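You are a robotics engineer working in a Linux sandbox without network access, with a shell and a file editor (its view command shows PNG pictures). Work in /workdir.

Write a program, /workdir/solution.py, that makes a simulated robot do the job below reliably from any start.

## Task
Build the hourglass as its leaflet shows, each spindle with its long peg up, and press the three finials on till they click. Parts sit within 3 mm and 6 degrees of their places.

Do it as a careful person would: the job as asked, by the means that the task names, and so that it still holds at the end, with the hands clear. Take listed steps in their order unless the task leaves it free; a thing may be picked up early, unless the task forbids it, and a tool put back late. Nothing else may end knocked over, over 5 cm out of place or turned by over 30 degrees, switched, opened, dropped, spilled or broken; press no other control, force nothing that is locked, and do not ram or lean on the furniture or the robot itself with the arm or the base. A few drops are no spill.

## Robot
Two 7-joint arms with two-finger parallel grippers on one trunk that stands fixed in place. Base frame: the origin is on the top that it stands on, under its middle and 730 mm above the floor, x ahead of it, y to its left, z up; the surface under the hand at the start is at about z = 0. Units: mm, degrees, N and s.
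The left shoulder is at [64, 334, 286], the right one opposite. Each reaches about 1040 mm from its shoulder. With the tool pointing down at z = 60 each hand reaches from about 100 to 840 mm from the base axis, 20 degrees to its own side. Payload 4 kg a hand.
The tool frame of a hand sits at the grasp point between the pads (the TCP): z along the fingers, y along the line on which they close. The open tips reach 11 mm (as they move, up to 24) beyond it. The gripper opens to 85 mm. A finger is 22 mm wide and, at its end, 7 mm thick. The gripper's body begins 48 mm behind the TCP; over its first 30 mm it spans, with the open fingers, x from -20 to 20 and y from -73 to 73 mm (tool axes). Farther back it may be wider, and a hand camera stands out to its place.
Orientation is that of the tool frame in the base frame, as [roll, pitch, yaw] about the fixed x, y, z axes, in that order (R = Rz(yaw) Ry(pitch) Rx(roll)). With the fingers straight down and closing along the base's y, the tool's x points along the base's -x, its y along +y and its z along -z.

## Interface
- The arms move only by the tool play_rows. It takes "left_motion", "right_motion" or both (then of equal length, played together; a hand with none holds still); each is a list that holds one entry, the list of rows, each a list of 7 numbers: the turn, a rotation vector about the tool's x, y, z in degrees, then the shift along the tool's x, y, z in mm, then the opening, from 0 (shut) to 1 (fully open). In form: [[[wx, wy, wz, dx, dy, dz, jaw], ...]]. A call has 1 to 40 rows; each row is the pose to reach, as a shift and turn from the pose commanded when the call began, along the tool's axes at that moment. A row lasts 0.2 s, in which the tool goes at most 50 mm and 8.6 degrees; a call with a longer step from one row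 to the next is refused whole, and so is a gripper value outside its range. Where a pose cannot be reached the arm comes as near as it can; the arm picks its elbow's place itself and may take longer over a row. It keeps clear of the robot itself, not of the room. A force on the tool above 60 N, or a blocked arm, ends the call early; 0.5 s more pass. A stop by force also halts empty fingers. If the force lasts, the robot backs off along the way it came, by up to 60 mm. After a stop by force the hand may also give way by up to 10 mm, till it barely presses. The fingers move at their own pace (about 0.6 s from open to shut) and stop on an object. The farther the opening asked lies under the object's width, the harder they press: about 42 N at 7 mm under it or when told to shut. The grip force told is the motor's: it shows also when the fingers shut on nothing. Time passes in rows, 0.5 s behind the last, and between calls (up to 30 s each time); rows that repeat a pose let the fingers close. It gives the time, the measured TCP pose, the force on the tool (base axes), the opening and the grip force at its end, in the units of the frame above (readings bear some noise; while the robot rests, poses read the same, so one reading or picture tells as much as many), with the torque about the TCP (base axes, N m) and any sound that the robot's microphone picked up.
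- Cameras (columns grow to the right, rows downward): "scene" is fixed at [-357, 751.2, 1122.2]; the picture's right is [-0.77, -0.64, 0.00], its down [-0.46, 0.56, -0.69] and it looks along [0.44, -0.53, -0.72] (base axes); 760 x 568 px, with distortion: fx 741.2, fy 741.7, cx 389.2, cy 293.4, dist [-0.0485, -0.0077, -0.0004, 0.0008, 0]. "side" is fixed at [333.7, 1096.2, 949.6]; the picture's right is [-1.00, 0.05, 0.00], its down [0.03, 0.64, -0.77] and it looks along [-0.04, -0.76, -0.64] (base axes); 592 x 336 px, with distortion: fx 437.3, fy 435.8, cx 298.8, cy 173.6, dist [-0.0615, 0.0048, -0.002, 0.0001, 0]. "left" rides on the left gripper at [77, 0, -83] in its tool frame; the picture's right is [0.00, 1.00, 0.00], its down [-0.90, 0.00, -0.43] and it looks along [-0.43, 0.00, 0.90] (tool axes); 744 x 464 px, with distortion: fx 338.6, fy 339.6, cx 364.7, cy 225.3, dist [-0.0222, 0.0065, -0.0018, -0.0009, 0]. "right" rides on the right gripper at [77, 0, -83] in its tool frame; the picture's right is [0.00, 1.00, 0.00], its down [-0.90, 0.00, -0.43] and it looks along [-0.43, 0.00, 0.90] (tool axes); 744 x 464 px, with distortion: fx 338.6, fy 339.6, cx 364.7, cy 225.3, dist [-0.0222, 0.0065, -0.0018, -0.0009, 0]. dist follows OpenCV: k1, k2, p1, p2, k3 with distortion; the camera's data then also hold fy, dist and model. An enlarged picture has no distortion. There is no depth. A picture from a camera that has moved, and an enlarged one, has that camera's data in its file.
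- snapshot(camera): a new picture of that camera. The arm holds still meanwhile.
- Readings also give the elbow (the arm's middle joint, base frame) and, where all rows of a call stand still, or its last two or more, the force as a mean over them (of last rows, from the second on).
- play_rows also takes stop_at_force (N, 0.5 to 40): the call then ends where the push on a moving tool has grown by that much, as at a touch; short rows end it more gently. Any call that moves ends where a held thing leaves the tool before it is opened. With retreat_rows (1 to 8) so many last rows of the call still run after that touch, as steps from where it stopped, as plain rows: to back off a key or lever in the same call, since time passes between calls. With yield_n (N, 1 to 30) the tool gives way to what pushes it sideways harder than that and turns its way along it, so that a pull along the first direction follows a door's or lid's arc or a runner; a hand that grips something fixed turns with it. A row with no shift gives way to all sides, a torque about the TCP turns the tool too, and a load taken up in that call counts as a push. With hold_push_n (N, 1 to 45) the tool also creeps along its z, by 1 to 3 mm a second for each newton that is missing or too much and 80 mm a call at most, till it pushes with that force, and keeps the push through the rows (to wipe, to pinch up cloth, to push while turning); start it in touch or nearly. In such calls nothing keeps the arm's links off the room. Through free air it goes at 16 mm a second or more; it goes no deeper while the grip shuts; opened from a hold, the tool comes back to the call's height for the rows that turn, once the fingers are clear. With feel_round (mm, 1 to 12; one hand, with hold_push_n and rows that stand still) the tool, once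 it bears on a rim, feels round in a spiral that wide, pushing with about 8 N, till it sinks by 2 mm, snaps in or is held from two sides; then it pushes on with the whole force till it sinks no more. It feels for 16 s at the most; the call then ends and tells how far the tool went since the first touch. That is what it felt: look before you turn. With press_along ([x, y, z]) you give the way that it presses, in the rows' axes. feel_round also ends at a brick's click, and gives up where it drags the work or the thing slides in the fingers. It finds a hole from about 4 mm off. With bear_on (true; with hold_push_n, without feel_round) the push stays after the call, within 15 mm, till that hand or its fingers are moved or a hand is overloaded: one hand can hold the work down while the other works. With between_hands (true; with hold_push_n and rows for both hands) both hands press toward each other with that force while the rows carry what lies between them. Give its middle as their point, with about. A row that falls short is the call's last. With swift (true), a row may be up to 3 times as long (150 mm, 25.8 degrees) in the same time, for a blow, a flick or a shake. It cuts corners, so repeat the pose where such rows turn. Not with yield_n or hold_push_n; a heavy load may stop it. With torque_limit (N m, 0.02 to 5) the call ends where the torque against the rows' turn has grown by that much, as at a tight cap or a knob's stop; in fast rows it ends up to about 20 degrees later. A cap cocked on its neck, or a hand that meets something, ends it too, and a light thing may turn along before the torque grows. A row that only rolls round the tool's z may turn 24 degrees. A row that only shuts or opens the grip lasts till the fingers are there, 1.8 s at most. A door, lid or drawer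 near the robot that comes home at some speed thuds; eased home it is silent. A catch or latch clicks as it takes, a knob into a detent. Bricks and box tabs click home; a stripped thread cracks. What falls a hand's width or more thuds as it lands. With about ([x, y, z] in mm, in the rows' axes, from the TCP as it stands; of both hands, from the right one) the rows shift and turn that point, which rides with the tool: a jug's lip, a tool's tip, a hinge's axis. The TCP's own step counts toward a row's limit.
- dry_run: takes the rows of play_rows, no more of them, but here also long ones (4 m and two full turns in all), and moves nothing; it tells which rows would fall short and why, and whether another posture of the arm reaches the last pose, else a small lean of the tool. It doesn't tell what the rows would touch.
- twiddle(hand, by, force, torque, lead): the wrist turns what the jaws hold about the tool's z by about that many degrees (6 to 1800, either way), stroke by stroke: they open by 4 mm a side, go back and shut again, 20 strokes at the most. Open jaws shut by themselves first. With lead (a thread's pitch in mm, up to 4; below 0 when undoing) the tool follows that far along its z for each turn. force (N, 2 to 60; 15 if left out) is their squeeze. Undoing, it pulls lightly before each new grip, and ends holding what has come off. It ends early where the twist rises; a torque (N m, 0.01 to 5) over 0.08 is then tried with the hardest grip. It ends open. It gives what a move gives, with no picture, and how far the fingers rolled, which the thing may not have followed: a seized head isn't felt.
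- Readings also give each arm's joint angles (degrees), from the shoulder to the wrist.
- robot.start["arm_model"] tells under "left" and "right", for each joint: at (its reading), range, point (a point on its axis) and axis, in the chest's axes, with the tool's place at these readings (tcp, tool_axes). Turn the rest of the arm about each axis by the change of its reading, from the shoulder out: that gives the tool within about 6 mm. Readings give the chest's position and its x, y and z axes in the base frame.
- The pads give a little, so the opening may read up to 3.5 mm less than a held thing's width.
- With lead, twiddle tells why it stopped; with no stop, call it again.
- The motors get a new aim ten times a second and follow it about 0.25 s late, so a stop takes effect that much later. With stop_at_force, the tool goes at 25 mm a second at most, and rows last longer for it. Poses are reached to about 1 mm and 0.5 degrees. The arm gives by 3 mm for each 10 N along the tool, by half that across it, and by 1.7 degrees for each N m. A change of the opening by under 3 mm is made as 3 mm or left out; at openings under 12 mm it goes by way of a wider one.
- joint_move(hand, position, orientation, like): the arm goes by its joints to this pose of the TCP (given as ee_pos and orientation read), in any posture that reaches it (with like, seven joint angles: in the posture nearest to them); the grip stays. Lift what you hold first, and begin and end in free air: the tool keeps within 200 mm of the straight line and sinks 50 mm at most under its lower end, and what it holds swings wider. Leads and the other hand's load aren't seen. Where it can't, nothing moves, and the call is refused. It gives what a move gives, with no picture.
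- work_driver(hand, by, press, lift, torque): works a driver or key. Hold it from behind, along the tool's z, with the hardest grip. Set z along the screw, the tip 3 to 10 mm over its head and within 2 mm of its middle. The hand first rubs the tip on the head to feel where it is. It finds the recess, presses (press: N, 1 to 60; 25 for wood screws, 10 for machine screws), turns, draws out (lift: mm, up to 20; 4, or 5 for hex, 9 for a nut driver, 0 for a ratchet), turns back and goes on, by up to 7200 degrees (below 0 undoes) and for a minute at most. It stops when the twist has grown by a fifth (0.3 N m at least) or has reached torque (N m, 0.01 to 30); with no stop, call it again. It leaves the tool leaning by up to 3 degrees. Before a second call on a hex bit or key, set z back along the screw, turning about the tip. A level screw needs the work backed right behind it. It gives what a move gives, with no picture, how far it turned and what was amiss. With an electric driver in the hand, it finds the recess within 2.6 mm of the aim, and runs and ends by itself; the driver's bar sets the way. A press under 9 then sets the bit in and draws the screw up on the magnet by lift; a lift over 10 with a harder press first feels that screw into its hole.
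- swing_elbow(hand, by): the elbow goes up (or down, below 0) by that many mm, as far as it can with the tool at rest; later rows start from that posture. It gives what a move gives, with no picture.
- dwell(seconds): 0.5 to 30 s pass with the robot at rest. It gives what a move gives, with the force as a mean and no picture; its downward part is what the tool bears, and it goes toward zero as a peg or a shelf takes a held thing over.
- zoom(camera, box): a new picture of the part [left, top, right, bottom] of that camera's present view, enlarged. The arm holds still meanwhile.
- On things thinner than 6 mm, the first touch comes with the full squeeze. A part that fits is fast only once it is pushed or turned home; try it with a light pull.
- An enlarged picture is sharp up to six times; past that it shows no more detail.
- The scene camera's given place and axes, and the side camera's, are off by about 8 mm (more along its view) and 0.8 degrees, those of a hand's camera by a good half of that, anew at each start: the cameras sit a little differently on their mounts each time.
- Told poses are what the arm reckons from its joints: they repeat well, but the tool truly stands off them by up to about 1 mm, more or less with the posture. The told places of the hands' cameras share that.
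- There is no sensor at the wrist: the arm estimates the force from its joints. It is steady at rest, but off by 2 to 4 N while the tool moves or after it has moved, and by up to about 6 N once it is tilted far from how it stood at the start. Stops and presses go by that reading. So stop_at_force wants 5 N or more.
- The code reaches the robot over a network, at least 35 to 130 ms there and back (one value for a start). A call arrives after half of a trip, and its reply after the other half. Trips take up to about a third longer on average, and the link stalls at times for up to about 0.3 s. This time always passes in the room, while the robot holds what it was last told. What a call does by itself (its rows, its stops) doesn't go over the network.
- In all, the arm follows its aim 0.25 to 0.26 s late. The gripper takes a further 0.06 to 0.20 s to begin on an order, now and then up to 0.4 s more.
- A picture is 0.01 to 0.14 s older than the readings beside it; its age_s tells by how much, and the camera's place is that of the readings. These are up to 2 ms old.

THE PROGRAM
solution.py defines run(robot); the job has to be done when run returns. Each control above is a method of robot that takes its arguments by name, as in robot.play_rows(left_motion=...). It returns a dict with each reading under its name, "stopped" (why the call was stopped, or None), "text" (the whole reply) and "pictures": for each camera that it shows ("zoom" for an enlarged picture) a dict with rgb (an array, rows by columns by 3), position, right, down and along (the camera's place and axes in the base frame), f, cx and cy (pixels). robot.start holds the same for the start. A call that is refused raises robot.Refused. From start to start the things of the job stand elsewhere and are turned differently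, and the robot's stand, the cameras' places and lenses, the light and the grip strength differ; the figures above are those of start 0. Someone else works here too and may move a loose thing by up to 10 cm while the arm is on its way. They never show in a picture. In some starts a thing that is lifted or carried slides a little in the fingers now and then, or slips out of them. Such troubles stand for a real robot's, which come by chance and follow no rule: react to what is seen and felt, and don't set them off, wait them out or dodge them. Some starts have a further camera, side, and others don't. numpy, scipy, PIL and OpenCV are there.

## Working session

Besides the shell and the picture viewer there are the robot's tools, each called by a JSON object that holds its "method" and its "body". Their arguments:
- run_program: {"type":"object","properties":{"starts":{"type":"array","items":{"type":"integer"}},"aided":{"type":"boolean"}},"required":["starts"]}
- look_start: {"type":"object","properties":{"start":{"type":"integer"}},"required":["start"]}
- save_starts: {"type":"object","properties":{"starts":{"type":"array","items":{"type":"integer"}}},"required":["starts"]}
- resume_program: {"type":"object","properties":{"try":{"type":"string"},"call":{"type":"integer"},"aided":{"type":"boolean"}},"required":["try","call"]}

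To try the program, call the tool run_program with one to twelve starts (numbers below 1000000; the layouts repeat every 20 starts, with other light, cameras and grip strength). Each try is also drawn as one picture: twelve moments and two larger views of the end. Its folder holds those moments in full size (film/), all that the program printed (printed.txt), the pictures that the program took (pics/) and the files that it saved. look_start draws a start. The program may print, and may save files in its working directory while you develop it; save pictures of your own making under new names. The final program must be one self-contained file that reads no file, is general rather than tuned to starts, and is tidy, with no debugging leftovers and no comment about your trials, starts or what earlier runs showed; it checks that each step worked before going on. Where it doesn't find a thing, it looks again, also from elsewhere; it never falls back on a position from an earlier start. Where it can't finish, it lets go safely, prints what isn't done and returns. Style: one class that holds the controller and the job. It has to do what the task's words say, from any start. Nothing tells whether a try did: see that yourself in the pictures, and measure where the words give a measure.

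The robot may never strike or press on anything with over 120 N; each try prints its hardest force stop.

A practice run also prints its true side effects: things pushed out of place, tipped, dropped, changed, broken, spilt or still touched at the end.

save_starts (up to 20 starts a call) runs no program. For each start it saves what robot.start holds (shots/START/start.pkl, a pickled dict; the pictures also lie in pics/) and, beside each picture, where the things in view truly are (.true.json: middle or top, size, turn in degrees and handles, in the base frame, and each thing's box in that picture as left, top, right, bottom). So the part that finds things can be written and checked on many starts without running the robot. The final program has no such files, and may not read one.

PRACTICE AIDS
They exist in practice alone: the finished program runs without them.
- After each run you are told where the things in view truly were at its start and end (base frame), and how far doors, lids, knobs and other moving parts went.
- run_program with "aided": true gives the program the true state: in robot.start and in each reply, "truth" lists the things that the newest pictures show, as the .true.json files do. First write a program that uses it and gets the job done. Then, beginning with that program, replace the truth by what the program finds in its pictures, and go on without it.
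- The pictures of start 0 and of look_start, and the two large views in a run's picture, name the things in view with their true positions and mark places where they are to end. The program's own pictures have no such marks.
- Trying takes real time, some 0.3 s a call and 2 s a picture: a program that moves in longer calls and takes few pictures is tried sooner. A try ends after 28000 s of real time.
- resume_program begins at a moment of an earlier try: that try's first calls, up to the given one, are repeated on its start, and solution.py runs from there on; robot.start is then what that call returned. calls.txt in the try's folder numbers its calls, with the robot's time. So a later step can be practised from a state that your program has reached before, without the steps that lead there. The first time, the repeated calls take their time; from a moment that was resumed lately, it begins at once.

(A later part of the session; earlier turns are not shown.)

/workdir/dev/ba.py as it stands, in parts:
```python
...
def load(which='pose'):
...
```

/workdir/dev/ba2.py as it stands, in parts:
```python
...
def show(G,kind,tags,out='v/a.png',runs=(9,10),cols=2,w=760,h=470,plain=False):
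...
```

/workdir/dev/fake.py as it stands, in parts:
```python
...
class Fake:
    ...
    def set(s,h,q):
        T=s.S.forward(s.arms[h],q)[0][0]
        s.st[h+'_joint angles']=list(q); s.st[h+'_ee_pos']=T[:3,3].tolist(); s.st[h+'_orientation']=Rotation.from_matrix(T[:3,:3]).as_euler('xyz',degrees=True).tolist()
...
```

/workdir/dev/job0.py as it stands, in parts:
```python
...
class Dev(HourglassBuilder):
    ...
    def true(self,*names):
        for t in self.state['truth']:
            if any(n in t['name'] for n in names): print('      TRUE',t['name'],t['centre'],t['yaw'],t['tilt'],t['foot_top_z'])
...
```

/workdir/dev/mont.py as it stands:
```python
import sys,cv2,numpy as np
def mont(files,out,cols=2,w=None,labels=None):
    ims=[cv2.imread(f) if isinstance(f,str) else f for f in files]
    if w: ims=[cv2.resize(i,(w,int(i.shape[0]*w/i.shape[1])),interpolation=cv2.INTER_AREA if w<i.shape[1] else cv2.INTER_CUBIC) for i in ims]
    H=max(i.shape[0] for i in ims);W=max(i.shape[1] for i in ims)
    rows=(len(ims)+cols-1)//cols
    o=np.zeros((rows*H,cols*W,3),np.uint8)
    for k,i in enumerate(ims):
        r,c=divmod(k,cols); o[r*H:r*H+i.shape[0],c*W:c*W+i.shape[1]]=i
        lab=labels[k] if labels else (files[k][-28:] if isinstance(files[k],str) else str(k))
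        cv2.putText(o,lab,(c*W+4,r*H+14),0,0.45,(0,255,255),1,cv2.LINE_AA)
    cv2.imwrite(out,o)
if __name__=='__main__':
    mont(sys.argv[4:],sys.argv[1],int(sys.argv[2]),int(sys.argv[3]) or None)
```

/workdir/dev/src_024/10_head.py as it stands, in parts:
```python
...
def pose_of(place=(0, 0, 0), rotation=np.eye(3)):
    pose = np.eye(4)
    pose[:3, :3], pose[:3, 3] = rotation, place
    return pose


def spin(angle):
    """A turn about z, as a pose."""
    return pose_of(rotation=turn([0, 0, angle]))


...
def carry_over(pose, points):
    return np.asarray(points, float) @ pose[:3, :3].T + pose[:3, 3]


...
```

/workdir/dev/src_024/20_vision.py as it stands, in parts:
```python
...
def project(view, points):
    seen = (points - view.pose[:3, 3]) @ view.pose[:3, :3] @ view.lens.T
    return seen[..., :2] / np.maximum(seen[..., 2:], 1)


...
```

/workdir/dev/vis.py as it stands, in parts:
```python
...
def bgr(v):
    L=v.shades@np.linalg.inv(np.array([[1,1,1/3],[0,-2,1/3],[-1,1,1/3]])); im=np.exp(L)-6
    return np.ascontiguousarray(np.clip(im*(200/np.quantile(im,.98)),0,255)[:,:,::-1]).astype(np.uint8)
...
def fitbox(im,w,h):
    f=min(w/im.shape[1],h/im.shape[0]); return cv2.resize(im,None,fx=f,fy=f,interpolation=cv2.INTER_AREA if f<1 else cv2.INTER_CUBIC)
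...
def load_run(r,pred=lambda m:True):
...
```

```bash
cd /workdir && grep -B9 "has missed the spindle" runs/025_start94/log.txt | grep -E "PART|lowered|pl t" | cut -c1-130 | head -90; cat src/15_shapes.py
```

```text
  #255 pl t634 342.2 -124.6 101.7 F -2.6 -0.4 -1.8 w 36.0 (2s)
   PART spindle shares 0.56 0.28 0.56 moved [ 0.39 -1.12  0.  ] untold
  #257 pl t636 341.8 -125.5 103.1 F -0.7 -1.2 -2.9 w 36.0 (2s)
  #258 pl t639 342.3 -124.9 50.7 F -0.4 -1.5 -1.0 w 36.0 (3s)
  #259 pl t640 342.4 -125.1 53.3 F -0.5 -0.6 -2.3 w 36.0 (1s)
  #260 pl t642 345.5 -126.0 41.2 F -1.2 -1.2 0.5 w 36.0 (3s) stopped in row 8 (left hand): the force on the tool changed by as muc
   lowered, left [ 3.2  -0.63 14.15]
  #261 pl t643 345.9 -126.2 41.1 F -1.2 -1.3 0.6 w 36.0 (1s)
  #262 pl t644 346.2 -126.4 116.1 F 1.1 -2.3 -3.6 w 36.0 (2s)
   PART spindle shares 0.55 0.29 0.55 moved [ 0.39 -0.56  0.  ] untold
  #283 pl t718 340.5 -123.9 101.6 F -2.3 -2.1 -2.3 w 35.1 (1s)
  #284 pl t721 341.6 -124.1 52.1 F -1.1 -3.6 0.5 w 35.1 (2s)
  #285 pl t722 339.9 -124.7 52.1 F -0.4 -1.5 -0.3 w 35.1 (1s)
  #286 pl t724 341.5 -125.5 38.2 F -1.6 -0.5 2.6 w 35.1 (3s) stopped in row 9 (left hand): the force on the tool changed by as muc
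   lowered, left [ 0.78 -1.11 11.15]
  #287 pl t726 342.4 -127.2 44.2 F -0.9 -2.1 11.8 w 0.0 (3s)
  #288 pl t728 342.2 -127.5 44.0 F -0.1 -1.7 -0.8 w 36.0 (2s)
  #289 pl t729 341.4 -125.4 112.7 F 0.6 -0.7 -0.8 w 36.0 (1s)
  #308 pl t817 346.6 -128.1 100.5 F -1.3 -1.1 -1.4 w 35.7 (1s)
   PART spindle shares 0.53 0.29 0.53 moved [ 0.97 -0.73  0.  ] untold
  #310 pl t818 347.2 -128.5 100.5 F -1.6 -0.8 -1.0 w 35.7 (1s)
  #311 pl t821 347.4 -129.2 50.9 F -0.8 -2.8 -2.4 w 35.7 (2s)
  #312 pl t822 347.8 -128.4 51.0 F -0.7 -1.9 0.0 w 35.7 (1s)
  #313 pl t824 351.1 -129.7 39.1 F 0.2 -0.8 1.7 w 36.0 (3s) stopped in row 9 (left hand): the force on the tool changed by as much
   lowered, left [ 3.59 -0.95 13.33]
  #314 pl t825 351.2 -129.8 39.1 F -0.2 -1.0 1.9 w 36.0 (1s)
  #315 pl t827 352.1 -130.5 113.8 F 0.8 -2.0 -1.7 w 35.7 (2s)
   PART spindle shares 0.51 0.29 0.51 moved [-1.55  2.15  0.  ] untold
  #363 pl t996 345.0 -128.6 103.9 F -1.8 -2.5 -0.1 w 35.7 (1s)
  #364 pl t999 345.5 -127.6 52.6 F 0.6 -1.0 -2.6 w 35.7 (2s)
  #365 pl t1000 345.3 -127.5 53.7 F -0.3 -2.1 -2.4 w 35.7 (1s)
  #366 pl t1002 345.7 -128.0 36.5 F -0.8 -2.3 0.1 w 35.7 (2s) stopped in row 9 (left hand): the force on the tool changed by as mu
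   lowered, left [ 0.6  -0.06  8.36]
  #367 pl t1004 345.1 -131.0 43.9 F -2.7 -2.8 7.6 w 0.0 (2s)
  #368 pl t1006 344.9 -130.9 44.0 F -0.9 -1.6 -1.9 w 36.0 (2s)
  #369 pl t1008 345.3 -129.4 111.2 F -0.1 -2.8 -1.0 w 36.0 (1s)
   PART spindle shares 0.50 0.29 0.50 moved [ 1.33 -0.81  0.  ] untold
  #389 pl t1082 350.4 -133.0 101.2 F 0.2 -1.6 -2.1 w 36.0 (1s)
  #390 pl t1084 350.3 -132.6 52.4 F -1.1 -0.8 -2.3 w 36.0 (2s)
  #391 pl t1085 350.8 -133.2 52.7 F -2.4 -2.0 -1.2 w 36.0 (1s)
  #392 pl t1088 350.8 -134.4 28.7 F -0.4 -3.3 4.0 w 36.0 (2s)
   lowered, left [ 0.09 -1.38  1.65]
  #393 pl t1089 352.2 -134.3 29.1 F -0.3 -2.8 3.9 w 26.7 (2s)
  #394 pl t1091 351.9 -134.0 29.0 F 0.7 -2.4 -0.4 w 35.7 (1s)
  #395 pl t1092 350.4 -132.8 101.5 F -0.4 -1.9 -1.2 w 35.7 (1s)
   PART spindle shares 0.54 0.32 0.54 moved [-0.92  0.95  0.  ] untold
  #414 pl t1178 348.7 -132.2 100.8 F 1.5 -1.4 -1.9 w 35.7 (1s)
  #415 pl t1181 348.3 -131.6 50.2 F -0.9 -2.1 -2.7 w 35.7 (2s)
  #416 pl t1182 347.3 -132.7 51.4 F -2.1 -0.1 -1.3 w 36.0 (1s)
  #417 pl t1184 349.0 -132.7 27.0 F -0.4 -1.2 2.0 w 36.0 (2s)
   lowered, left [ 0.91 -0.55  1.23]
  #418 pl t1186 349.0 -132.7 27.9 F 0.8 -3.3 1.5 w 26.7 (2s)
  #419 pl t1188 348.9 -132.8 26.8 F 2.1 -2.9 1.5 w 35.7 (2s)
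  #420 pl t1189 348.7 -132.2 101.0 F -0.4 -0.8 -1.3 w 35.7 (1s)
   PART spindle shares 0.53 0.31 0.53 moved [ 0.09 -0.35  0.  ] untold
  #444 pl t1281 341.0 -128.6 103.0 F -0.5 -1.0 -1.2 w 35.7 (1s)
  #445 pl t1283 340.6 -128.7 52.9 F -0.5 -2.2 -3.3 w 35.7 (1s)
  #446 pl t1284 341.5 -129.5 53.6 F -1.2 -2.1 -2.0 w 35.7 (1s)
  #447 pl t1287 340.9 -129.3 30.5 F -1.0 1.0 3.1 w 35.7 (2s)
   lowered, left [-0.05 -0.31  2.36]
  #448 pl t1293 340.9 -129.7 30.7 F 0.5 -2.2 0.6 w 27.3 (6s)
  #449 pl t1294 340.6 -129.4 30.6 F -0.3 -1.2 -0.9 w 35.7 (1s)
  #450 pl t1296 340.2 -128.8 102.8 F 0.8 -1.8 -0.8 w 35.7 (1s)
   PART spindle shares 0.73 0.30 0.73 moved [ 0.31 -0.42  0.06] untold
  #470 pl t1368 337.5 -126.8 106.3 F -0.7 -1.2 -3.3 w 35.1 (1s)
  #471 pl t1371 337.7 -126.9 55.7 F -2.2 -2.2 -2.5 w 35.1 (2s)
  #472 pl t1372 337.3 -128.4 56.1 F -1.2 -2.4 -0.5 w 35.1 (1s)
  #473 pl t1374 338.2 -127.5 31.0 F -2.5 -0.5 0.8 w 35.1 (2s)
   lowered, left [ 0.51 -0.18  0.09]
  #474 pl t1381 338.2 -127.5 31.1 F -0.1 -1.0 -3.3 w 27.3 (8s)
  #475 pl t1382 338.2 -127.4 31.0 F 1.3 0.0 -1.5 w 35.7 (1s)
  #476 pl t1384 338.1 -126.9 106.3 F 0.1 -1.9 -2.4 w 35.7 (1s)
   PART spindle shares 0.35 0.57 0.57 moved [-0.82 -0.38  0.  ] untold
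  #497 pl t1489 334.7 -125.4 113.3 F -0.4 -1.9 -1.6 w 36.0 (2s)
  #498 pl t1492 335.0 -125.3 62.2 F 0.3 -0.5 -0.9 w 36.0 (3s)
  #499 pl t1493 334.9 -125.6 62.8 F 0.3 -0.5 -0.9 w 36.0 (1s)
  #500 pl t1495 334.5 -125.4 39.6 F -2.8 -1.5 2.2 w 36.0 (3s)
   lowered, left [-0.25  0.08  1.83]
  #501 pl t1497 336.0 -127.3 44.3 F 0.2 -1.3 8.2 w 0.0 (3s)
  #502 pl t1499 335.9 -127.1 44.4 F -0.8 -0.8 -0.7 w 36.0 (2s)
  #503 pl t1501 334.3 -125.6 114.0 F 1.1 0.2 -2.2 w 36.0 (2s)
   PART spindle shares 0.54 0.32 0.53 moved [1.37 0.3  0.  ] untold
  #525 pl t1584 334.3 -126.3 103.0 F -1.5 -2.7 -0.8 w 36.0 (2s)
  #526 pl t1586 334.4 -126.3 52.6 F -2.1 -1.3 -2.2 w 36.0 (3s)
  #527 pl t1587 334.6 -126.4 53.9 F -1.6 -1.6 -1.4 w 36.0 (1s)
  #528 pl t1590 334.4 -127.5 30.5 F -2.0 -1.2 3.0 w 36.0 (3s)
   lowered, left [ 0.02 -1.06  2.36]
  #529 pl t1592 334.7 -128.0 30.4 F -2.2 -1.5 1.6 w 27.3 (3s)
  #530 pl t1593 334.3 -127.9 30.5 F -0.4 -3.6 -1.3 w 36.0 (2s)
  #531 pl t1595 334.3 -126.2 102.8 F -0.4 -1.5 -0.7 w 36.0 (2s)


# -------------------------------------------------------------------------------------------- shapes

def mirrored(half, about):
    return [(radius, 2 * about - height) for radius, height in reversed(half)] + half


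TURNING = [(8.9, 0.7), (8, 2.8), (6.5, 4.5), (6.6, 5.3), (7.8, 9.2), (8.5, 13.8), (8.1, 19.1), (6.6, 27.7), (5.5, 34.4),
           (5.2, 41.5), (5.7, 43.7), (7.3, 45.3), (8.3, 47), (8.3, 48.6), (7.5, 50.2), (6, 51.6), (8.9, 53.7),
           (8.9, 69.8), (4.9, 69.8)]
BULB = [(3.4, 72.1), (8.4, 77.6), (14.7, 84.2), (20.7, 93.5), (25.5, 104.3), (26.9, 112), (25.7, 120.1), (22.2, 127.3),
        (14, 133.7), (13.8, 143), (12.9, 144), (0, 144)]
MOULDING = [(60.6, -14), (61.2, -11), (60.7, -8.2), (59.7, -6.6), (58.1, -5.4), (59.2, -2.4), (57.6, 0)]
PROFILES = {  # radius and height, from the middle of the underside round to the middle of the upper side
    'foot': [(0, 4), (56.3, 4.2), (59.1, 5.9), *np.add(MOULDING, [0, FOOT_FACE]), (20.1, 22), (19.1, 21),
             (19.1, 17.1), (0, 17)],
    'top': [(0, 0), (58, 0), *np.add(MOULDING, [0, TOP_FACE]), (20, 16), (13.7, 18), (13.8, 27), (12.5, 30.8), (0, 32)],
    'seat': [(0, 0), (17.8, 0), (18.8, 0.8), (18.9, 14), (15.4, 14), (14.4, 12.9), (14.5, 5), (0, 5)],
    'glass': mirrored(BULB, 72),
    'sand': [(0, 9.5), (12.2, 9.5), (21.2, 17.5), (24.2, 23.4), (25.7, 32.3), (0, 44.6)],
    'spindle': [(0, -81), (3.6, -81), (4.9, -79.9), *mirrored(TURNING, 0), (4.9, 94.4), (3.4, 95.7), (0, 95.7)],
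    'finial': [(0, 0), (10, 0), (10.7, 0.5), (10.9, 9.1), (8.7, 10.5), (9.7, 13), (10.2, 16), (9.3, 19.8), (7.2, 22.9),
               (3.6, 24.8), (0, 25)],
    'blind hole': [(7, 22), (5.95, 22), (5.05, 21.1)],
    'through hole': [(7, 16), (5.45, 16), (5.45, 15)],
}
HOLES = [spin(angle) @ pose_of([HOLE_CIRCLE, 0, 0]) for angle in (0, 120, 240)]
DETAILS = {'foot': [('blind hole', hole) for hole in HOLES], 'top': [('through hole', hole) for hole in HOLES],
           'glass': [('sand', np.eye(4))]}
OPAQUE = {'glass': 'sand'}
SEAT_TURNED_OVER = pose_of(UP * SEAT_HEIGHT, turn([0, 180, 0]))
LEAFLET = [  # the steps in their order: a kind of part and its place on the foot
    ('seat', pose_of(UP * RECESS_FLOOR)),
    ('glass', pose_of(UP * (RECESS_FLOOR + SEAT_FLOOR))),
    *(('spindle', shifted(hole, UP * (FOOT_FACE + SHOULDER))) for hole in HOLES),
    ('top', pose_of(UP * (FOOT_FACE + 2 * SHOULDER))),
    *(('finial', shifted(hole, UP * (FOOT_FACE + 2 * SHOULDER + TOP_FACE))) for hole in HOLES),
]

SHADES = {  # least and greatest warmth, rosiness and lightness against the table
    'foot': ((0.08, 0.03, -1.3), (0.85, 0.35, 0.4)), 'top': ((0.08, 0.03, -1.3), (0.85, 0.35, 0.4)),
    'seat': ((0.35, -0.2, -0.8), (1.1, -0.01, 0.4)), 'finial': ((0.45, -0.1, -1), (1.4, 0.15, 0.4)),
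    'spindle': ((0.12, -0.25, -0.25), (0.65, -0.03, 1.5)), 'glass': ((-1, -0.15, -0.6), (-0.08, 0.15, 1)),
}
# The share of a part's edges that must be found for it to be there, to be well seen, and to sit in its place.
LEAST_SHARE = {'foot': 0.42, 'top': 0.45, 'seat': 0.48, 'glass': 0.38, 'spindle': 0.5, 'finial': 0.52}
GOOD_SHARE = {'foot': 0.6, 'top': 0.65, 'seat': 0.65, 'glass': 0.5, 'spindle': 0.65, 'finial': 0.7}
PLACED_SHARE = {'top': 0.5, 'seat': 0.6, 'glass': 0.39, 'spindle': 0.42, 'finial': 0.55}
RESTS = {  # how a part may lie on the table: the height of its origin and its tilt, the usual way first
    'foot': [(0, 0)], 'top': [(0, 0)], 'seat': [(0, 0), (14, 180), (19, 90)], 'glass': [(0, 0), (27, 90)],
    'spindle': [(CRADLE_HEIGHT, 90), (9, 90)], 'finial': [(0, 0), (12, 96)],
}
PERCHES = {'top': (186,), 'finial': (178,)}  # heights at which a fallen part may come to lie on what is built


def at_rest(kind, pose, leeway=1):
    """A pose set exactly to the rest that it is close to, if there is one."""
    axis, centre, (radius, low, high) = pose[:3, 2], centre_of(kind, pose), BULK[kind][0]
    for height, tilt in sorted(RESTS[kind], key=lambda rest: abs(rest[0] - pose[2, 3])):
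        rotation = axes_from(turn([0, 0, bearing_of(axis)]) @ turn([0, tilt, 0]) @ UP, pose[:3, 0])
        rest = pose_of(UP * height, rotation)
        step = centre - centre_of(kind, rest)
        lean = angle_between(axis, rotation[:, 2]) * max(2 * radius, high - low)
        if abs(step[2]) < 3.5 * leeway and lean < 250 * leeway:
            return shifted(rest, step * [1, 1, 0])
    return pose


@functools.cache
def rings_of(shape):
    """Points on the convex hull of a shape."""
    corners = cv2.convexHull(np.array(PROFILES[shape], np.float32))[:, 0]
    turns = turn([[0, 0, angle] for angle in range(0, 360, 15)])
    return np.concatenate([turns @ [radius, 0, height] for radius, height in corners])


@functools.cache
def surface_of(shape):
    """Samples of a profile's sides, samples of its rims, and a map of what lies inside it."""
    profile = np.array(PROFILES[shape], float)
    steps = np.diff(profile, axis=0)
    normals, spacing = unit(steps[:, ::-1] * [1, -1]), 0.8 + profile[:, 0].max() / 35
    sides = [(*start + step * share, *normal) for start, step, normal in zip(profile, steps, normals) if normal[0]
             for share in np.linspace(0, 1, 2 * int(np.ceil(np.linalg.norm(step) / spacing)) + 1)[1::2]]
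    rims = [(*corner, angle, *before, *after) for corner, before, after in zip(profile[1:], normals, normals[1:])
            for angle in np.linspace(0, 2 * np.pi, int(2 * np.pi * corner[0] / spacing), endpoint=False)]
    inside = cv2.fillPoly(np.zeros((1000, 260), np.uint8), [np.round((profile + [0, 100]) * 4).astype(np.int32)], 1)
    return np.array(sides).T, np.array(rims).T, inside > 0


def within(shape, pose, points):
    x, y, z = np.moveaxis((points - pose[:3, 3]) @ pose[:3, :3], -1, 0)
    rows, columns = np.clip(4 * z + 400.5, 0, 999), np.minimum(4 * np.hypot(x, y) + 0.5, 259)
    return surface_of(shape)[2][rows.astype(int), columns.astype(int)]


def edges_of(shape, pose, eye):
    """Points on the outlines and creases that a shape turns to an eye, and the way across each."""
    sides, rims, _ = surface_of(shape)
    eye = (eye - pose[:3, 3]) @ pose[:3, :3]
    bearing, reach = np.arctan2(eye[1], eye[0]), np.hypot(eye[0], eye[1]) + 1e-6

    def ring(radius, height, angle):
        return np.c_[radius * np.cos(angle), radius * np.sin(angle), height]

    radius, height, out, up = sides
    cosine = (radius - up / out * (eye[2] - height)) / reach
    radius, height, out, up, cosine = np.tile(np.vstack([sides, cosine])[:, np.abs(cosine) < 1], 2)
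    angle = bearing + np.arccos(cosine) * np.repeat([1, -1], len(cosine) // 2)
    points, across = ring(radius, height, angle), ring(out, up, angle)
    radius, height, angle, *normals = rims
    first, second = (out * (reach * np.cos(angle - bearing) - radius) + up * (eye[2] - height) > 0
                     for out, up in (normals[:2], normals[2:]))
    sharp = normals[0] * normals[2] + normals[1] * normals[3] < 0.77
    corners, outward = ring(radius, height, angle), ring(normals[0] + normals[2], normals[1] + normals[3], angle)
    square = unit(np.cross(ring(1, 0 * angle, angle + np.pi / 2), eye - corners))
    square *= np.sign((square * outward).sum(1, keepdims=True) + 1e-9)
    shown = (first != second) | (first & sharp)
    outward = np.r_[across, unit(outward[shown])]
    points, across = np.r_[points, corners[shown]], np.r_[across, square[shown]]
    return carry_over(pose, points), across @ pose[:3, :3].T, outward @ pose[:3, :3].T
```

```bash
cd /workdir && cat dev/show.py; ls runs/025_start94/pics | sed -n 60,100p; python dev/show.py 025_start94 248 251 256 282
```

```text
import sys; sys.path[:0]=['.','dev']
from vis import *
r=sys.argv[1]; ns=[int(a) for a in sys.argv[2:]]
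vs=load_run('runs/'+r,lambda m:m['n'] in ns)
ims=[]
for v in vs:
    m=v.m; bodies=[(k,p) for k,p,b in m['parts'] if b]
    scr=[(m['load'][0],m['tool']@m['load'][1])] if m['load'] else []
    im=draw(v,bodies+scr) if bodies+scr else bgr(v)
    cv2.putText(im,f"{m['n']} {m['tag']}",(5,20),0,.6,(255,0,0),2); ims.append(fitbox(im,744,464))
W=2; H=(len(ims)+1)//2; out=np.zeros((464*H,744*min(W,len(ims)),3),np.uint8)
for i,im in enumerate(ims): out[i//2*464:i//2*464+im.shape[0],i%2*744:i%2*744+im.shape[1]]=im
cv2.imwrite('v/show.png',out)
077_right.png
079_right.json
079_right.png
083_right.json
083_right.png
085_right.json
085_right.png
087_right.json
087_right.png
091_right.json
091_right.png
093_right.json
093_right.png
095_right.json
095_right.png
099_left.json
099_left.png
101_left.json
101_left.png
103_left.json
103_left.png
107_left.json
107_left.png
108_zoom.json
108_zoom.png
111_left.json
111_left.png
112_zoom.json
112_zoom.png
116_left.json
116_left.png
117_zoom.json
117_zoom.png
121_left.json
121_left.png
122_zoom.json
122_zoom.png
129_right.json
129_right.png
130_zoom.json
130_zoom.png
```

View /workdir/v/show.png

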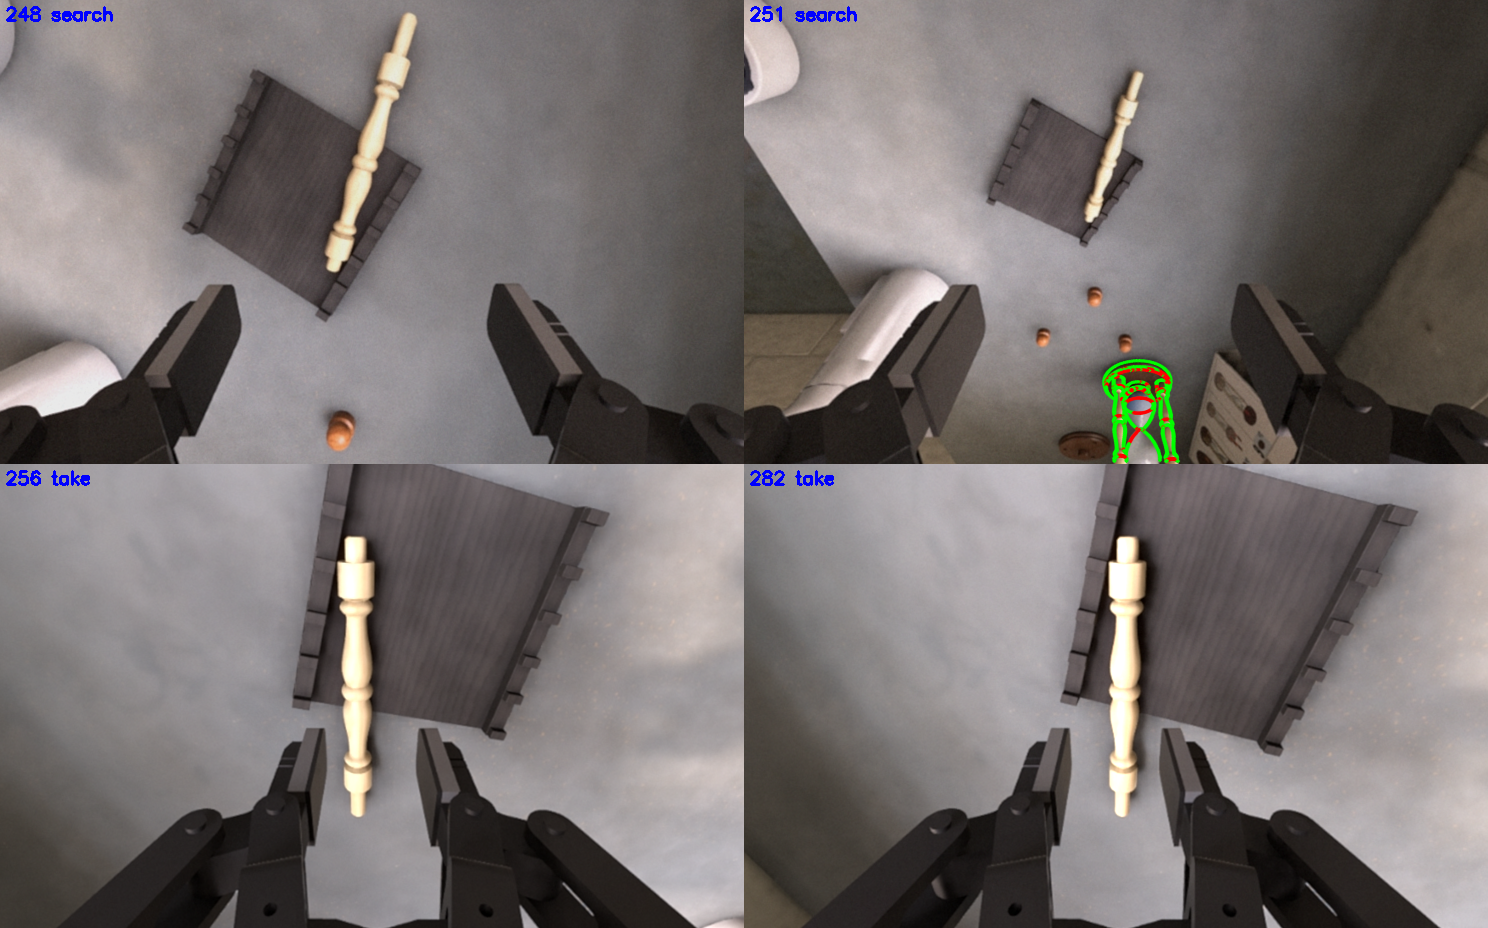

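```bash
cd /workdir && python - <<'EOF'
import json,glob
seen=set()
for f in sorted(glob.glob('shots/*/pics/*.true.json')+glob.glob('shots/*/*.true.json')):
    d=json.load(open(f)); d=d if isinstance(d,list) else d.get('things',d)
    ts={t['name']:t for t in d}
    if 'spindle cradle' in ts:
        s=f.split('/')[1]
        if s in seen: continue
        seen.add(s); print(s,{k:v for k,v in ts['spindle cradle'].items() if k!='box'})
EOF
cat dev/vis.py; cat dev/job2.py; cat dev/state.py
```

```text
0 {'name': 'spindle cradle', 'centre': [423.0, 229.0, 9.0], 'size': [134.0, 136.0, 17.0], 'yaw': -122.0, 'tilt': 0, 'foot_top_z': [0.0, 17.0]}
1 {'name': 'spindle cradle', 'centre': [493.0, 122.0, 9.0], 'size': [134.0, 136.0, 17.0], 'yaw': -113.0, 'tilt': 0, 'foot_top_z': [0.0, 17.0]}
11 {'name': 'spindle cradle', 'centre': [440.0, 259.0, 9.0], 'size': [134.0, 136.0, 17.0], 'yaw': -88.0, 'tilt': 0, 'foot_top_z': [0.0, 17.0]}
12 {'name': 'spindle cradle', 'centre': [226.0, -15.0, 9.0], 'size': [134.0, 136.0, 17.0], 'yaw': -55.0, 'tilt': 0, 'foot_top_z': [0.0, 17.0]}
13 {'name': 'spindle cradle', 'centre': [485.0, 118.0, 9.0], 'size': [134.0, 136.0, 17.0], 'yaw': -79.0, 'tilt': 0, 'foot_top_z': [0.0, 17.0]}
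14 {'name': 'spindle cradle', 'centre': [290.0, -145.0, 9.0], 'size': [134.0, 136.0, 17.0], 'yaw': -121.0, 'tilt': 0, 'foot_top_z': [0.0, 17.0]}
15 {'name': 'spindle cradle', 'centre': [308.0, 201.0, 9.0], 'size': [134.0, 136.0, 17.0], 'yaw': -92.0, 'tilt': 0, 'foot_top_z': [0.0, 17.0]}
16 {'name': 'spindle cradle', 'centre': [357.0, 186.0, 9.0], 'size': [134.0, 136.0, 17.0], 'yaw': -109.0, 'tilt': 0, 'foot_top_z': [0.0, 17.0]}
17 {'name': 'spindle cradle', 'centre': [487.0, 254.0, 9.0], 'size': [134.0, 136.0, 17.0], 'yaw': -79.0, 'tilt': 0, 'foot_top_z': [0.0, 17.0]}
18 {'name': 'spindle cradle', 'centre': [475.0, 127.0, 9.0], 'size': [134.0, 136.0, 17.0], 'yaw': -80.0, 'tilt': 0, 'foot_top_z': [0.0, 17.0]}
19 {'name': 'spindle cradle', 'centre': [470.0, 205.0, 9.0], 'size': [134.0, 136.0, 17.0], 'yaw': -68.0, 'tilt': 0, 'foot_top_z': [0.0, 17.0]}
2 {'name': 'spindle cradle', 'centre': [341.0, 346.0, 9.0], 'size': [134.0, 136.0, 17.0], 'yaw': -116.0, 'tilt': 0, 'foot_top_z': [0.0, 17.0]}
3 {'name': 'spindle cradle', 'centre': [370.0, 268.0, 9.0], 'size': [134.0, 136.0, 17.0], 'yaw': -93.0, 'tilt': 0, 'foot_top_z': [0.0, 17.0]}
4 {'name': 'spindle cradle', 'centre': [398.0, 196.0, 9.0], 'size': [134.0, 136.0, 17.0], 'yaw': -95.0, 'tilt': 0, 'foot_top_z': [0.0, 17.0]}
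46 {'name': 'spindle cradle', 'centre': [318.0, 387.0, 9.0], 'size': [134.0, 136.0, 17.0], 'yaw': -81.0, 'tilt': 0, 'foot_top_z': [0.0, 17.0]}
5 {'name': 'spindle cradle', 'centre': [290.0, 471.0, 9.0], 'size': [134.0, 136.0, 17.0], 'yaw': -70.0, 'tilt': 0, 'foot_top_z': [0.0, 17.0]}
53 {'name': 'spindle cradle', 'centre': [485.0, 118.0, 9.0], 'size': [134.0, 136.0, 17.0], 'yaw': -79.0, 'tilt': 0, 'foot_top_z': [0.0, 17.0]}
6 {'name': 'spindle cradle', 'centre': [318.0, 387.0, 9.0], 'size': [134.0, 136.0, 17.0], 'yaw': -81.0, 'tilt': 0, 'foot_top_z': [0.0, 17.0]}
7 {'name': 'spindle cradle', 'centre': [489.0, 105.0, 9.0], 'size': [134.0, 136.0, 17.0], 'yaw': -82.0, 'tilt': 0, 'foot_top_z': [0.0, 17.0]}
8 {'name': 'spindle cradle', 'centre': [310.0, 172.0, 9.0], 'size': [134.0, 136.0, 17.0], 'yaw': -72.0, 'tilt': 0, 'foot_top_z': [0.0, 17.0]}
9 {'name': 'spindle cradle', 'centre': [321.0, -122.0, 9.0], 'size': [134.0, 136.0, 17.0], 'yaw': -92.0, 'tilt': 0, 'foot_top_z': [0.0, 17.0]}
import sys; sys.path[:0]=['.','dev']
import pickle,time,json,cv2,numpy as np
from mont import mont; from lay import things
import solution as S
from types import SimpleNamespace
np.set_printoptions(precision=2,suppress=True,linewidth=170)
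def loadv(path):
    path=path.replace('.png',''); d=json.load(open(path+'.json')); d['rgb']=cv2.imread(path+'.png')[:,:,::-1]
    v=S.view_of(d); v.blind=np.zeros(v.shades.shape[:2],bool); return v
def bgr(v):
    L=v.shades@np.linalg.inv(np.array([[1,1,1/3],[0,-2,1/3],[-1,1,1/3]])); im=np.exp(L)-6
    return np.ascontiguousarray(np.clip(im*(200/np.quantile(im,.98)),0,255)[:,:,::-1]).astype(np.uint8)
def draw(v,bodies,screens=(),im=None,col=None,k=1,reach=.5):
    im=cv2.resize(bgr(v),None,fx=k,fy=k,interpolation=cv2.INTER_CUBIC) if im is None else im
    p,a=S.visible_edges(v,bodies,list(screens))
    if len(p)<2: return im
    t,w=S.nearest_steps(v,p,a,reach)
    for q,ww in zip(S.project(v,p),w): cv2.circle(im,tuple((((q+.5)*k-.5)*8).astype(int)),8,col or ((0,255,0) if ww>.4 else (0,0,255)),-1,cv2.LINE_AA,3)
    return im
def crop(v,im,bodies,k=1,pad=15):
    p=np.concatenate([S.project(v,S.edges_of(kd,ps,v.pose[:3,3])[0]) for kd,ps in bodies])*k
    lo=np.maximum(p.min(0)-pad,0).astype(int); hi=(p.max(0)+pad).astype(int); return im[lo[1]:hi[1],lo[0]:hi[0]]
def fitbox(im,w,h):
    f=min(w/im.shape[1],h/im.shape[0]); return cv2.resize(im,None,fx=f,fy=f,interpolation=cv2.INTER_AREA if f<1 else cv2.INTER_CUBIC)
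KIND={'hourglass foot':'foot','cork seat':'seat','sand glass':'glass','knobbed hourglass top':'top','turned spindle':'spindle','acorn finial':'finial'}
def true_pose(t):
    k=KIND[t['name']]; c=np.array(t['centre'],float)
    if k=='spindle':
        ax=S.turn([0,0,t['yaw']])@[0,1,0]; return S.pose_of(c-7.5*ax,S.axes_from(ax,S.UP))
    return S.pose_of(c*[1,1,0])@S.spin(t['yaw']+90)
def true_parts(s): return [(KIND[t['name']],true_pose(t)) for t in things(s) if t['name'] in KIND]
import glob,os
def load_run(r,pred=lambda m:True):
    meta=pickle.load(open(r+'/meta.pkl','rb'))
    fs=[f for f in sorted(glob.glob(r+'/pics/*.png'),key=lambda f:int(os.path.basename(f).split('_')[0])) if not os.path.basename(f).startswith('000')]
    assert len(fs)==len(meta),(len(fs),len(meta))
    out=[]
    for m,f in zip(meta,fs):
        if pred(m):
            v=loadv(f); v.told=v.pose; v.slack=np.array(m['slack'])[:6]; v.hand=m['hand']; v.pose=m['pose']; v.fingers=m['fingers']; v.balls=m['balls']; v.blind=S.covered_by(v,*v.balls); v.m=m; v.file=f; out.append(v)
    return out

class SeatTest(Dev):
    def job(self):
        global hollow_end
        self.survey(); mode=int(abs(self.robot.start['left_joint angles'][0])*10)%3; print('MODE',mode)
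        kind,place=LEAFLET[0]; seat=lambda:next(p for p in self.parts if p.kind=='seat')
        if mode:
            real,put=hollow_end,self.put_plan; hollow_end=lambda *a:0
            seat().pose=seat().pose@SEAT_TURNED_OVER
            def act():
                hand=next((h for h in HANDS if self.load[h]),None)
                self.set_down(hand) if hand else self.fetch(kind,place)
            self.persist(10,lambda:not any(self.load.values()) and 'seat' not in self.missing() and seat().pose[2,2]>(-.5 if mode==1 else .5),act)
            hollow_end=real
        print('FORGET'); self.strike_off(seat())
        for kind,place in LEAFLET[:2]:
            self.persist(ATTEMPTS, lambda: self.part_at(place) or self.vain_searches > 2, self.advance, kind, place)
        self.finish()
        return f"mode {mode} undone {len(self.undone())} sim {self.state['t']:.0f} calls {self.n} setbacks {open('log.txt').read().count('Setback')}"
def run(robot): logged_run(SeatTest,robot)
"""Rebuilds the controller's state at the end (or at call n) of a logged run, on the kinematic stand-in."""
from vis import *
from fake import Fake
from scipy.spatial import cKDTree
def rebuild(r,n=10**9,cls=None):
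    r='runs/'+r; s=int(r.split('start')[1]); F=Fake(S,s%20); B=(cls or S.HourglassBuilder)(F)
    d=pickle.load(open(r+'/moves.pkl','rb')); meta=[m for m in pickle.load(open(r+'/meta.pkl','rb')) if m['n']<=n]
    B.walls,B.sills,B.cloud=d['walls'],d['sills'],d['cloud']; B.clutter=cKDTree(d['clutter']) if d['clutter'] is not None else None
    for m in d['moves']:
        if m[0]<=n: F.set(m[2],m[4]); F.st[m[2]+'_width']=m[5]; B.jaw[m[2]]=min(m[5],85)
    B.state.update(F.st)
    first=next(m for m in meta if m['tag'] not in('','calibrate','park'))
    for k,p,b in first['parts']:
        if k=='spindle': B.note(k,p)
    B.parts=[]; cr=list(B.cradle)
    for k,p,b in meta[-1]['parts']: B.note(k,p).built=b
    B.cradle=cr; foot=B.foot()
    for p in B.parts:
        if p.built and p is not foot: p.place=min((pl for k,pl in S.LEAFLET if k==p.kind),key=lambda pl:np.linalg.norm((foot.pose@pl-p.pose)[:3,3]))
    B.meta,B.moves=meta,d['moves']
    return B
def why(B,hand,postures,opening,load=None,touch=()):
    c,r,tips=B.balls(hand,postures,opening,load); out={'walls':(B.distance_to_walls(c)-r)}
    for so in B.solids():
        if load and so[0]==load.part.name: continue
        g=S.distance_to_solid(c,so)-r
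        if so[0] in touch: g[:,tips]=999
        if so[0]==hand: g[:,:8]=999
        out[so[0]]=np.minimum(out.get(so[0],999),g)
    if B.clutter: out['clutter']=B.clutter.query(c)[0]-r-8
    own=np.full(c.shape[:2],999.); own[:,12:]=(np.linalg.norm(c[:,12:,None]-c[:,None,:3],axis=3)-r[12:,None]-r[:3]).min(2); out['own']=own
    return [sorted((round(g[i].min()),k,int(g[i].argmin())) for k,g in out.items())[:3] for i in range(len(c))]
```

```bash
cd /workdir && cat > dev/t34.py <<'EOF'
from vis import *
vs=load_run('runs/025_start94',lambda m:m['n'] in (248,256,228))
ims=[]
C=S.pose_of([290,-145,0])@S.spin(-121)
for v in vs:
    im=cv2.resize(bgr(v),None,fx=2,fy=2,interpolation=cv2.INTER_CUBIC); im=np.clip(im*1.6,0,255).astype(np.uint8)
    def rect(x0,x1,y0,y1,z,col):
        P=S.project(v,S.carry_over(C,[[x0,y0,z],[x1,y0,z],[x1,y1,z],[x0,y1,z]]))*2
        cv2.polylines(im,[P.astype(np.int32)],True,col,1,cv2.LINE_AA)
    rect(-67,67,-68,68,0,(0,255,0)); rect(-67,67,58,68,17,(0,0,255)); rect(-67,67,-68,-58,17,(0,0,255))
    P=S.project(v,S.carry_over(C,[[x,y,0] for x in(-90,90) for y in (-90,90)]))*2
    lo=np.maximum(P.min(0),0).astype(int); hi=P.max(0).astype(int)
    ims.append(fitbox(im[lo[1]:hi[1],lo[0]:hi[0]],700,700))
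out=np.zeros((700,700*len(ims),3),np.uint8)
for i,im in enumerate(ims): out[:im.shape[0],700*i:700*i+im.shape[1]]=im
cv2.imwrite('v/show.png',out)
EOF
python dev/t34.py
```

```text
(no output)
```

View /workdir/v/show.png

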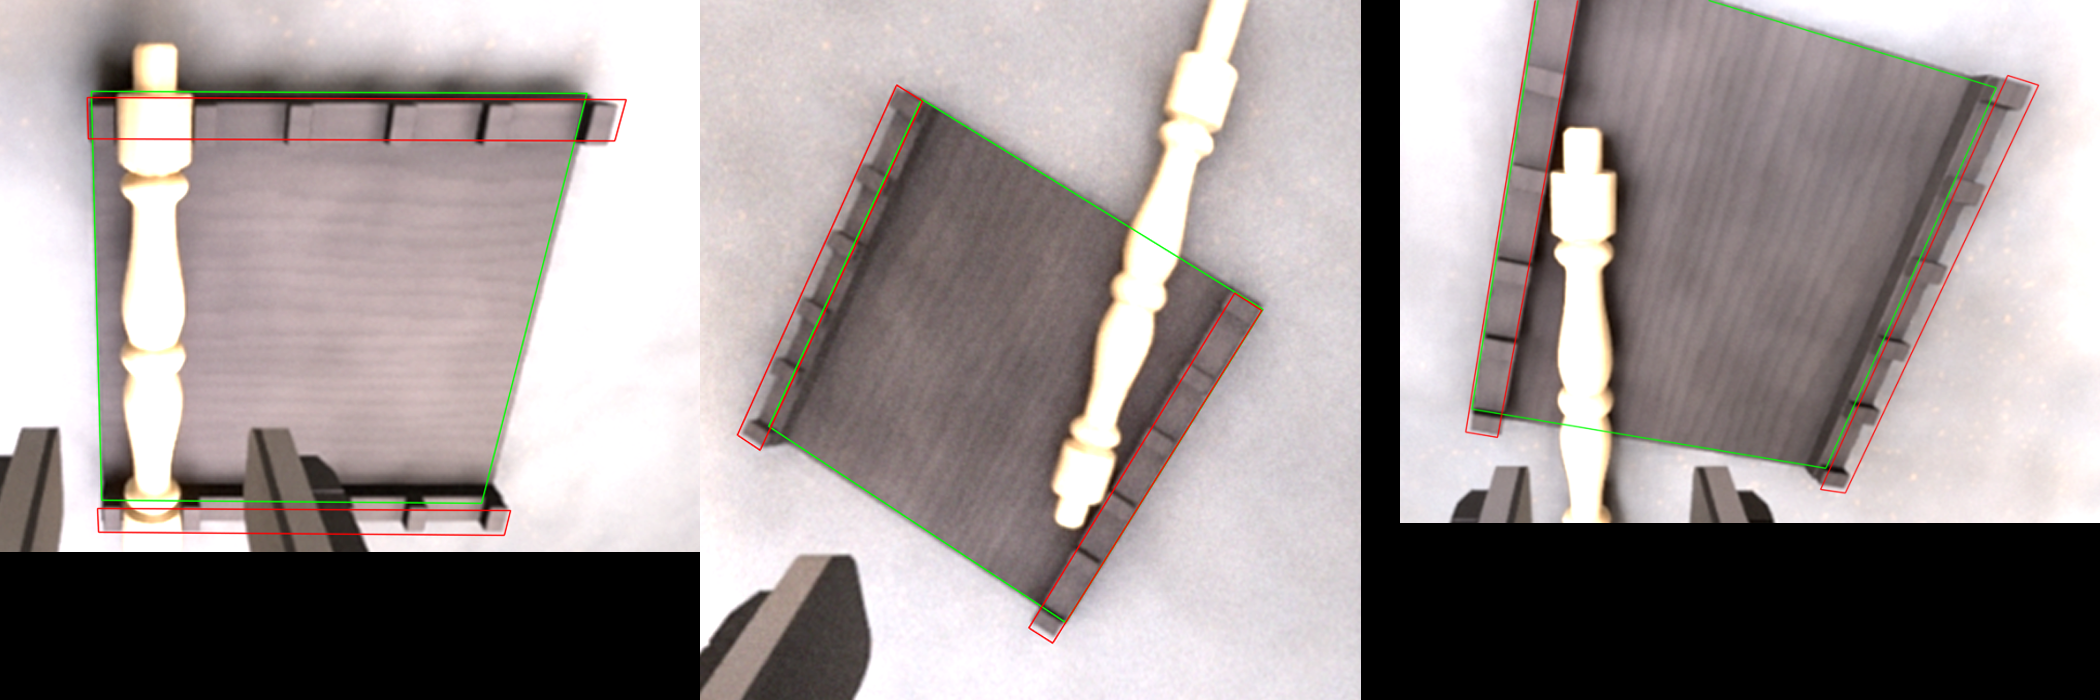

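```bash
cd /workdir && grep -h "Setback" runs/0[12]*/log.txt runs/02*/printed.txt | sed -E 's/(left|right) //' | sort | uniq -c | sort -rn; grep -n "cradle\|CRADLE" src/*.py dev/sim.py dev/fake.py; cat dev/sim.py | head -120
```

```text
     67 Setback: neither hand can get at the finial.
     40 Setback: neither hand can get at the spindle.
     27 Setback: there is no resting place for the arm.
     27 Setback: neither hand can get at the seat.
     22 Setback: things have shifted since the move was planned.
     21 Setback: neither hand can get at the top.
     19 Setback: the top does not go in.
     19 Setback at the finial: the hand has missed the finial.
     18 Setback: the arm refuses its way.
     18 Setback at the finial: the finial does not click.
     13 Setback: the hand has missed the spindle.
     13 Setback: the foot had to be looked for.
     13 Setback at the seat: things have shifted since the move was planned.
     12 Setback at the spindle: there is no clear way for the arm.
     11 Setback: the seat is not where it was.
     10 Setback: the hand has missed the finial.
     10 Setback: the finial has slipped out of the hand.
      9 Setback: the spindle has slipped out of the hand.
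      8 Setback: the finial is not where it was.
      6 Setback: the glass is not seen in its place.
      6 Setback at the seat: there is no clear way for the arm.
      5 Setback: there is no spot to set the spindle on.
      5 Setback: the top has slipped out of the hand.
      5 Setback: the glass has slipped out of the hand.
      3 Setback: the hand has missed the seat.
      3 Setback: the glass is not where it was.
      3 Setback: the glass does not go in.
      3 Setback at the spindle: the foot was not where it had been.
      2 Setback: the spindle does not go in.
      2 Setback: the seat is not seen in its place.
      2 Setback: the hand has missed the top.
      2 Setback at the spindle: the spindle has slipped out of the hand.
      2 Setback at the finial: things have shifted since the move was planned.
      1 Setback: the top is not where it was.
      1 Setback: the top does not come to rest in its place.
      1 Setback: the spindle is not seen in its place.
      1 Setback: the spindle does not come to rest in its place.
      1 Setback: the finial is not seen in its place.
      1 Setback at the top: the top has slipped out of the hand.
      1 Setback at the spindle: the spindle does not go in.
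      1 Setback at the seat: the arm was stopped (left hand): the force on the tool passed its limit at 86 N (the readings are from after the stop); the commanded pose is now the measured one.
      1 Setback at the finial: the finial has slipped out of the hand.
src/10_head.py:25:SHOULDER, SHORT_TIP, LONG_TIP, CRADLE_HEIGHT = 70.0, -81.0, 96.0, 21.0
src/15_shapes.py:52:    'spindle': [(CRADLE_HEIGHT, 90), (9, 90)], 'finial': [(0, 0), (12, 96)],
src/30_motion.py:17:        self.cradle, self.bumps, self.cloud, self.clutter = [], [], np.zeros((0, 3)), None
src/30_motion.py:58:        if kind == 'spindle' and abs(pose[2, 3] - CRADLE_HEIGHT) < 1e-3:
src/30_motion.py:59:            self.cradle.append(block('cradle', [-25, -68, 0], [25, 68, 17],
src/30_motion.py:106:        return [table] + self.trunk() + parts + self.cradle + self.bumps
src/40_look.py:172:        self.parts, self.cradle, self.last_seen = [], [], {}
src/50_job.py:17:        return self.plan(hand, strokes, width + 18, touch=['table', 'cradle', part.name, *bearers], costs=costs)
"""The job's logic and planning on the kinematic stand-in, with perfect sight and with injected troubles."""
import sys; sys.path[:0]=['.','dev']
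from state import *
import io,contextlib
RUN={}
for r in sorted(glob.glob('runs/01[2-9]_*/moves.pkl')):
    if 'walls' in pickle.load(open(r,'rb')) and '013_' not in r and '015_start30' not in r: RUN[int(r.split('start')[1].split('/')[0])%20]=r
RUN.setdefault(10,'runs/015_start30/moves.pkl')
def layout(s):
    T=true_parts(s); r=RUN[s].replace('moves','meta'); seen=[m for m in pickle.load(open(r,'rb'))if m['parts']]
    for m in seen[::-1]:
        if len(m['parts'])==10 and sum(b for k,p,b in m['parts'])==1:
            for k,p,b in m['parts']:
                if sum(kk==k for kk,_ in T)<S.COUNTS[k] and all(np.linalg.norm((p-q)[:3,3])>30 for kk,q in T): T.append((k,p))
    return T
class Sim(S.HourglassBuilder):
    def __init__(s,lay,seed,pdrop=0,pmove=0):
        super().__init__(Fake(S,lay)); s.lay=lay; s.rng=np.random.default_rng(seed); s.pdrop,s.pmove=pdrop,pmove; s.events=[]; s.fallen=[]; s.fuse=None
    def survey(s):
        d=pickle.load(open(RUN.get(s.lay),'rb')); s.fence_in(); s.ground=0; s.walls,s.sills,s.cloud=d['walls'],d['sills'],d['cloud']
        if s.lay==10: s.walls=np.minimum(s.walls,pickle.load(open(RUN[8],'rb'))['walls']); s.sills=s.walls-80
        for k,p in layout(s.lay): s.note(k,p)
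        s.sort_cloud()
    def free(s,kind,pose,me=None,gap=0):
        B=np.array(S.part_balls(kind)); c=S.carry_over(pose,B[:,:3]); r=B[:,3]-1
        names=[p.name for p in (s.built() if me is s.foot() else [me] if me else [])]+['table']
        ok=all((S.distance_to_solid(c,so)-r).min()>gap for so in s.solids() if so[0] not in names)
        return ok and s.distance_to_walls(c).min()>30 and (not s.clutter or s.clutter.query(c)[0].min()>55) and c[:,0].min()>-20
    def call(s,control,**a):
        if control=='play_rows':
            rep=s.robot.play_rows(**a)
            for h in S.HANDS:
                if s.load[h]: s.robot.st[h+'_width']=S.GRIP[s.load[h].kind][0]
            s.state.update(s.robot.st); return dict(rep)
        r=super().call(control,**a); h=a.get('hand')
        if h and s.load[h] and s.fuse is not None:
            s.fuse-=1
            if s.fuse<0:
                L=s.load[h]; s.fuse=None; at=S.centre_of(L.kind,s.tool(h)@L.pose); s.load[h]=None; L.part.pose=s.tool(h)@L.pose; s.strike_off(L.part)
                rests=S.RESTS[L.kind][L.kind=='spindle':]
                for n in range(999):
                    ht,tilt=rests[s.rng.integers(len(rests))]; p=S.pose_of(S.UP*ht,S.turn([0,0,s.rng.uniform(0,360)])@S.turn([0,tilt,0]))
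                    p=S.shifted(p,(at-S.centre_of(L.kind,p)+s.rng.normal(0,30+n,3))*[1,1,0])
                    if s.free(L.kind,p): break
                s.fallen.append((L.kind,p)); s.events.append(f'drop {L.kind} {S.centre_of(L.kind,p)[:2].round()} tilt {tilt}'); s.robot.st[h+'_width']=0
                raise RuntimeError('slipped')
        return r
    def grip(s,hand,part):
        s.jaw[hand]=0; s.state[hand+'_width']=s.robot.st[hand+'_width']=S.GRIP[part.kind][0]
        s.load[hand]=SimpleNamespace(part=part,kind=part.kind,pose=np.linalg.inv(s.tool(hand))@part.pose,balks=0)
        s.fuse=s.rng.integers(3) if s.rng.random()<s.pdrop else None
        return True
    def shove(s,part):
        if s.rng.random()<s.pmove:
            for n in range(99):
                p=S.shifted(part.pose,S.turn([0,0,s.rng.uniform(0,360)])[:,0]*s.rng.uniform(50,100))
                if s.free(part.kind,p,part,20 if part.kind!='foot' else 70):
                    s.events.append(f'move {part.kind} {p[:2,3].round()}'); part.pose=p
                    if part.kind=='foot': s.move_assembly(p)
                    raise RuntimeError('moved')
    def view(s,*a,**k): pass
    def scan(s,target,distances,hands=S.HANDS,earlier=()):
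        s.watch(target,distances,hands,((45,0,0),(0,0,0),(0,45,0)),earlier=earlier); return []
    def measure_part(s,hand,part):
        if part.kind!='spindle': s.shove(part)
    def measure_load(s,hand): pass
    def measure_assembly(s,hand,kind):
        if len(s.built())==1: s.shove(s.foot())
    def in_place(s,*a): return True
    def lower(s,hand,goal,*a): s.slide(hand,goal); return 0
    def press(s,*a): s.clicks+=1
    def search(s,kind,place):
        for h in S.HANDS: s.park(h)
        s.scan(s.last_seen.pop(kind,np.zeros(3))*[1,1,0],(330,400,470)); s.note(*s.fallen.pop()).stray=True
    def persist(s,attempts,done,action,*a):
        def act(*a):
            try: action(*a)
            except RuntimeError as e:
                if str(e) not in('slipped','moved'): s.events.append(str(e))
                raise
        return super().persist(attempts,done,act,*a)
    def set_down(s,hand): s.events.append('set '+s.load[hand].kind); super().set_down(hand)
def brief(ev): return '; '.join(k+(f' x{n}' if (n:=len(list(g)))>1 else '') for k,g in S.itertools.groupby(ev))
if __name__=='__main__':
    pd,pm=float(sys.argv[1]),float(sys.argv[2])
    for seed in map(int,sys.argv[3:]):
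        t=time.process_time(); B=Sim(seed%20,seed,pd,pm)
        with contextlib.redirect_stdout(io.StringIO()): B.build(); u=B.undone(); B.finish()
        print(seed,'FAIL '+u[0] if u else 'ok',f'{time.process_time()-t:.0f}s',brief(B.events)[-420:] if u or len(B.events)<1 or os.environ.get('V') else len(B.events),flush=True)
```

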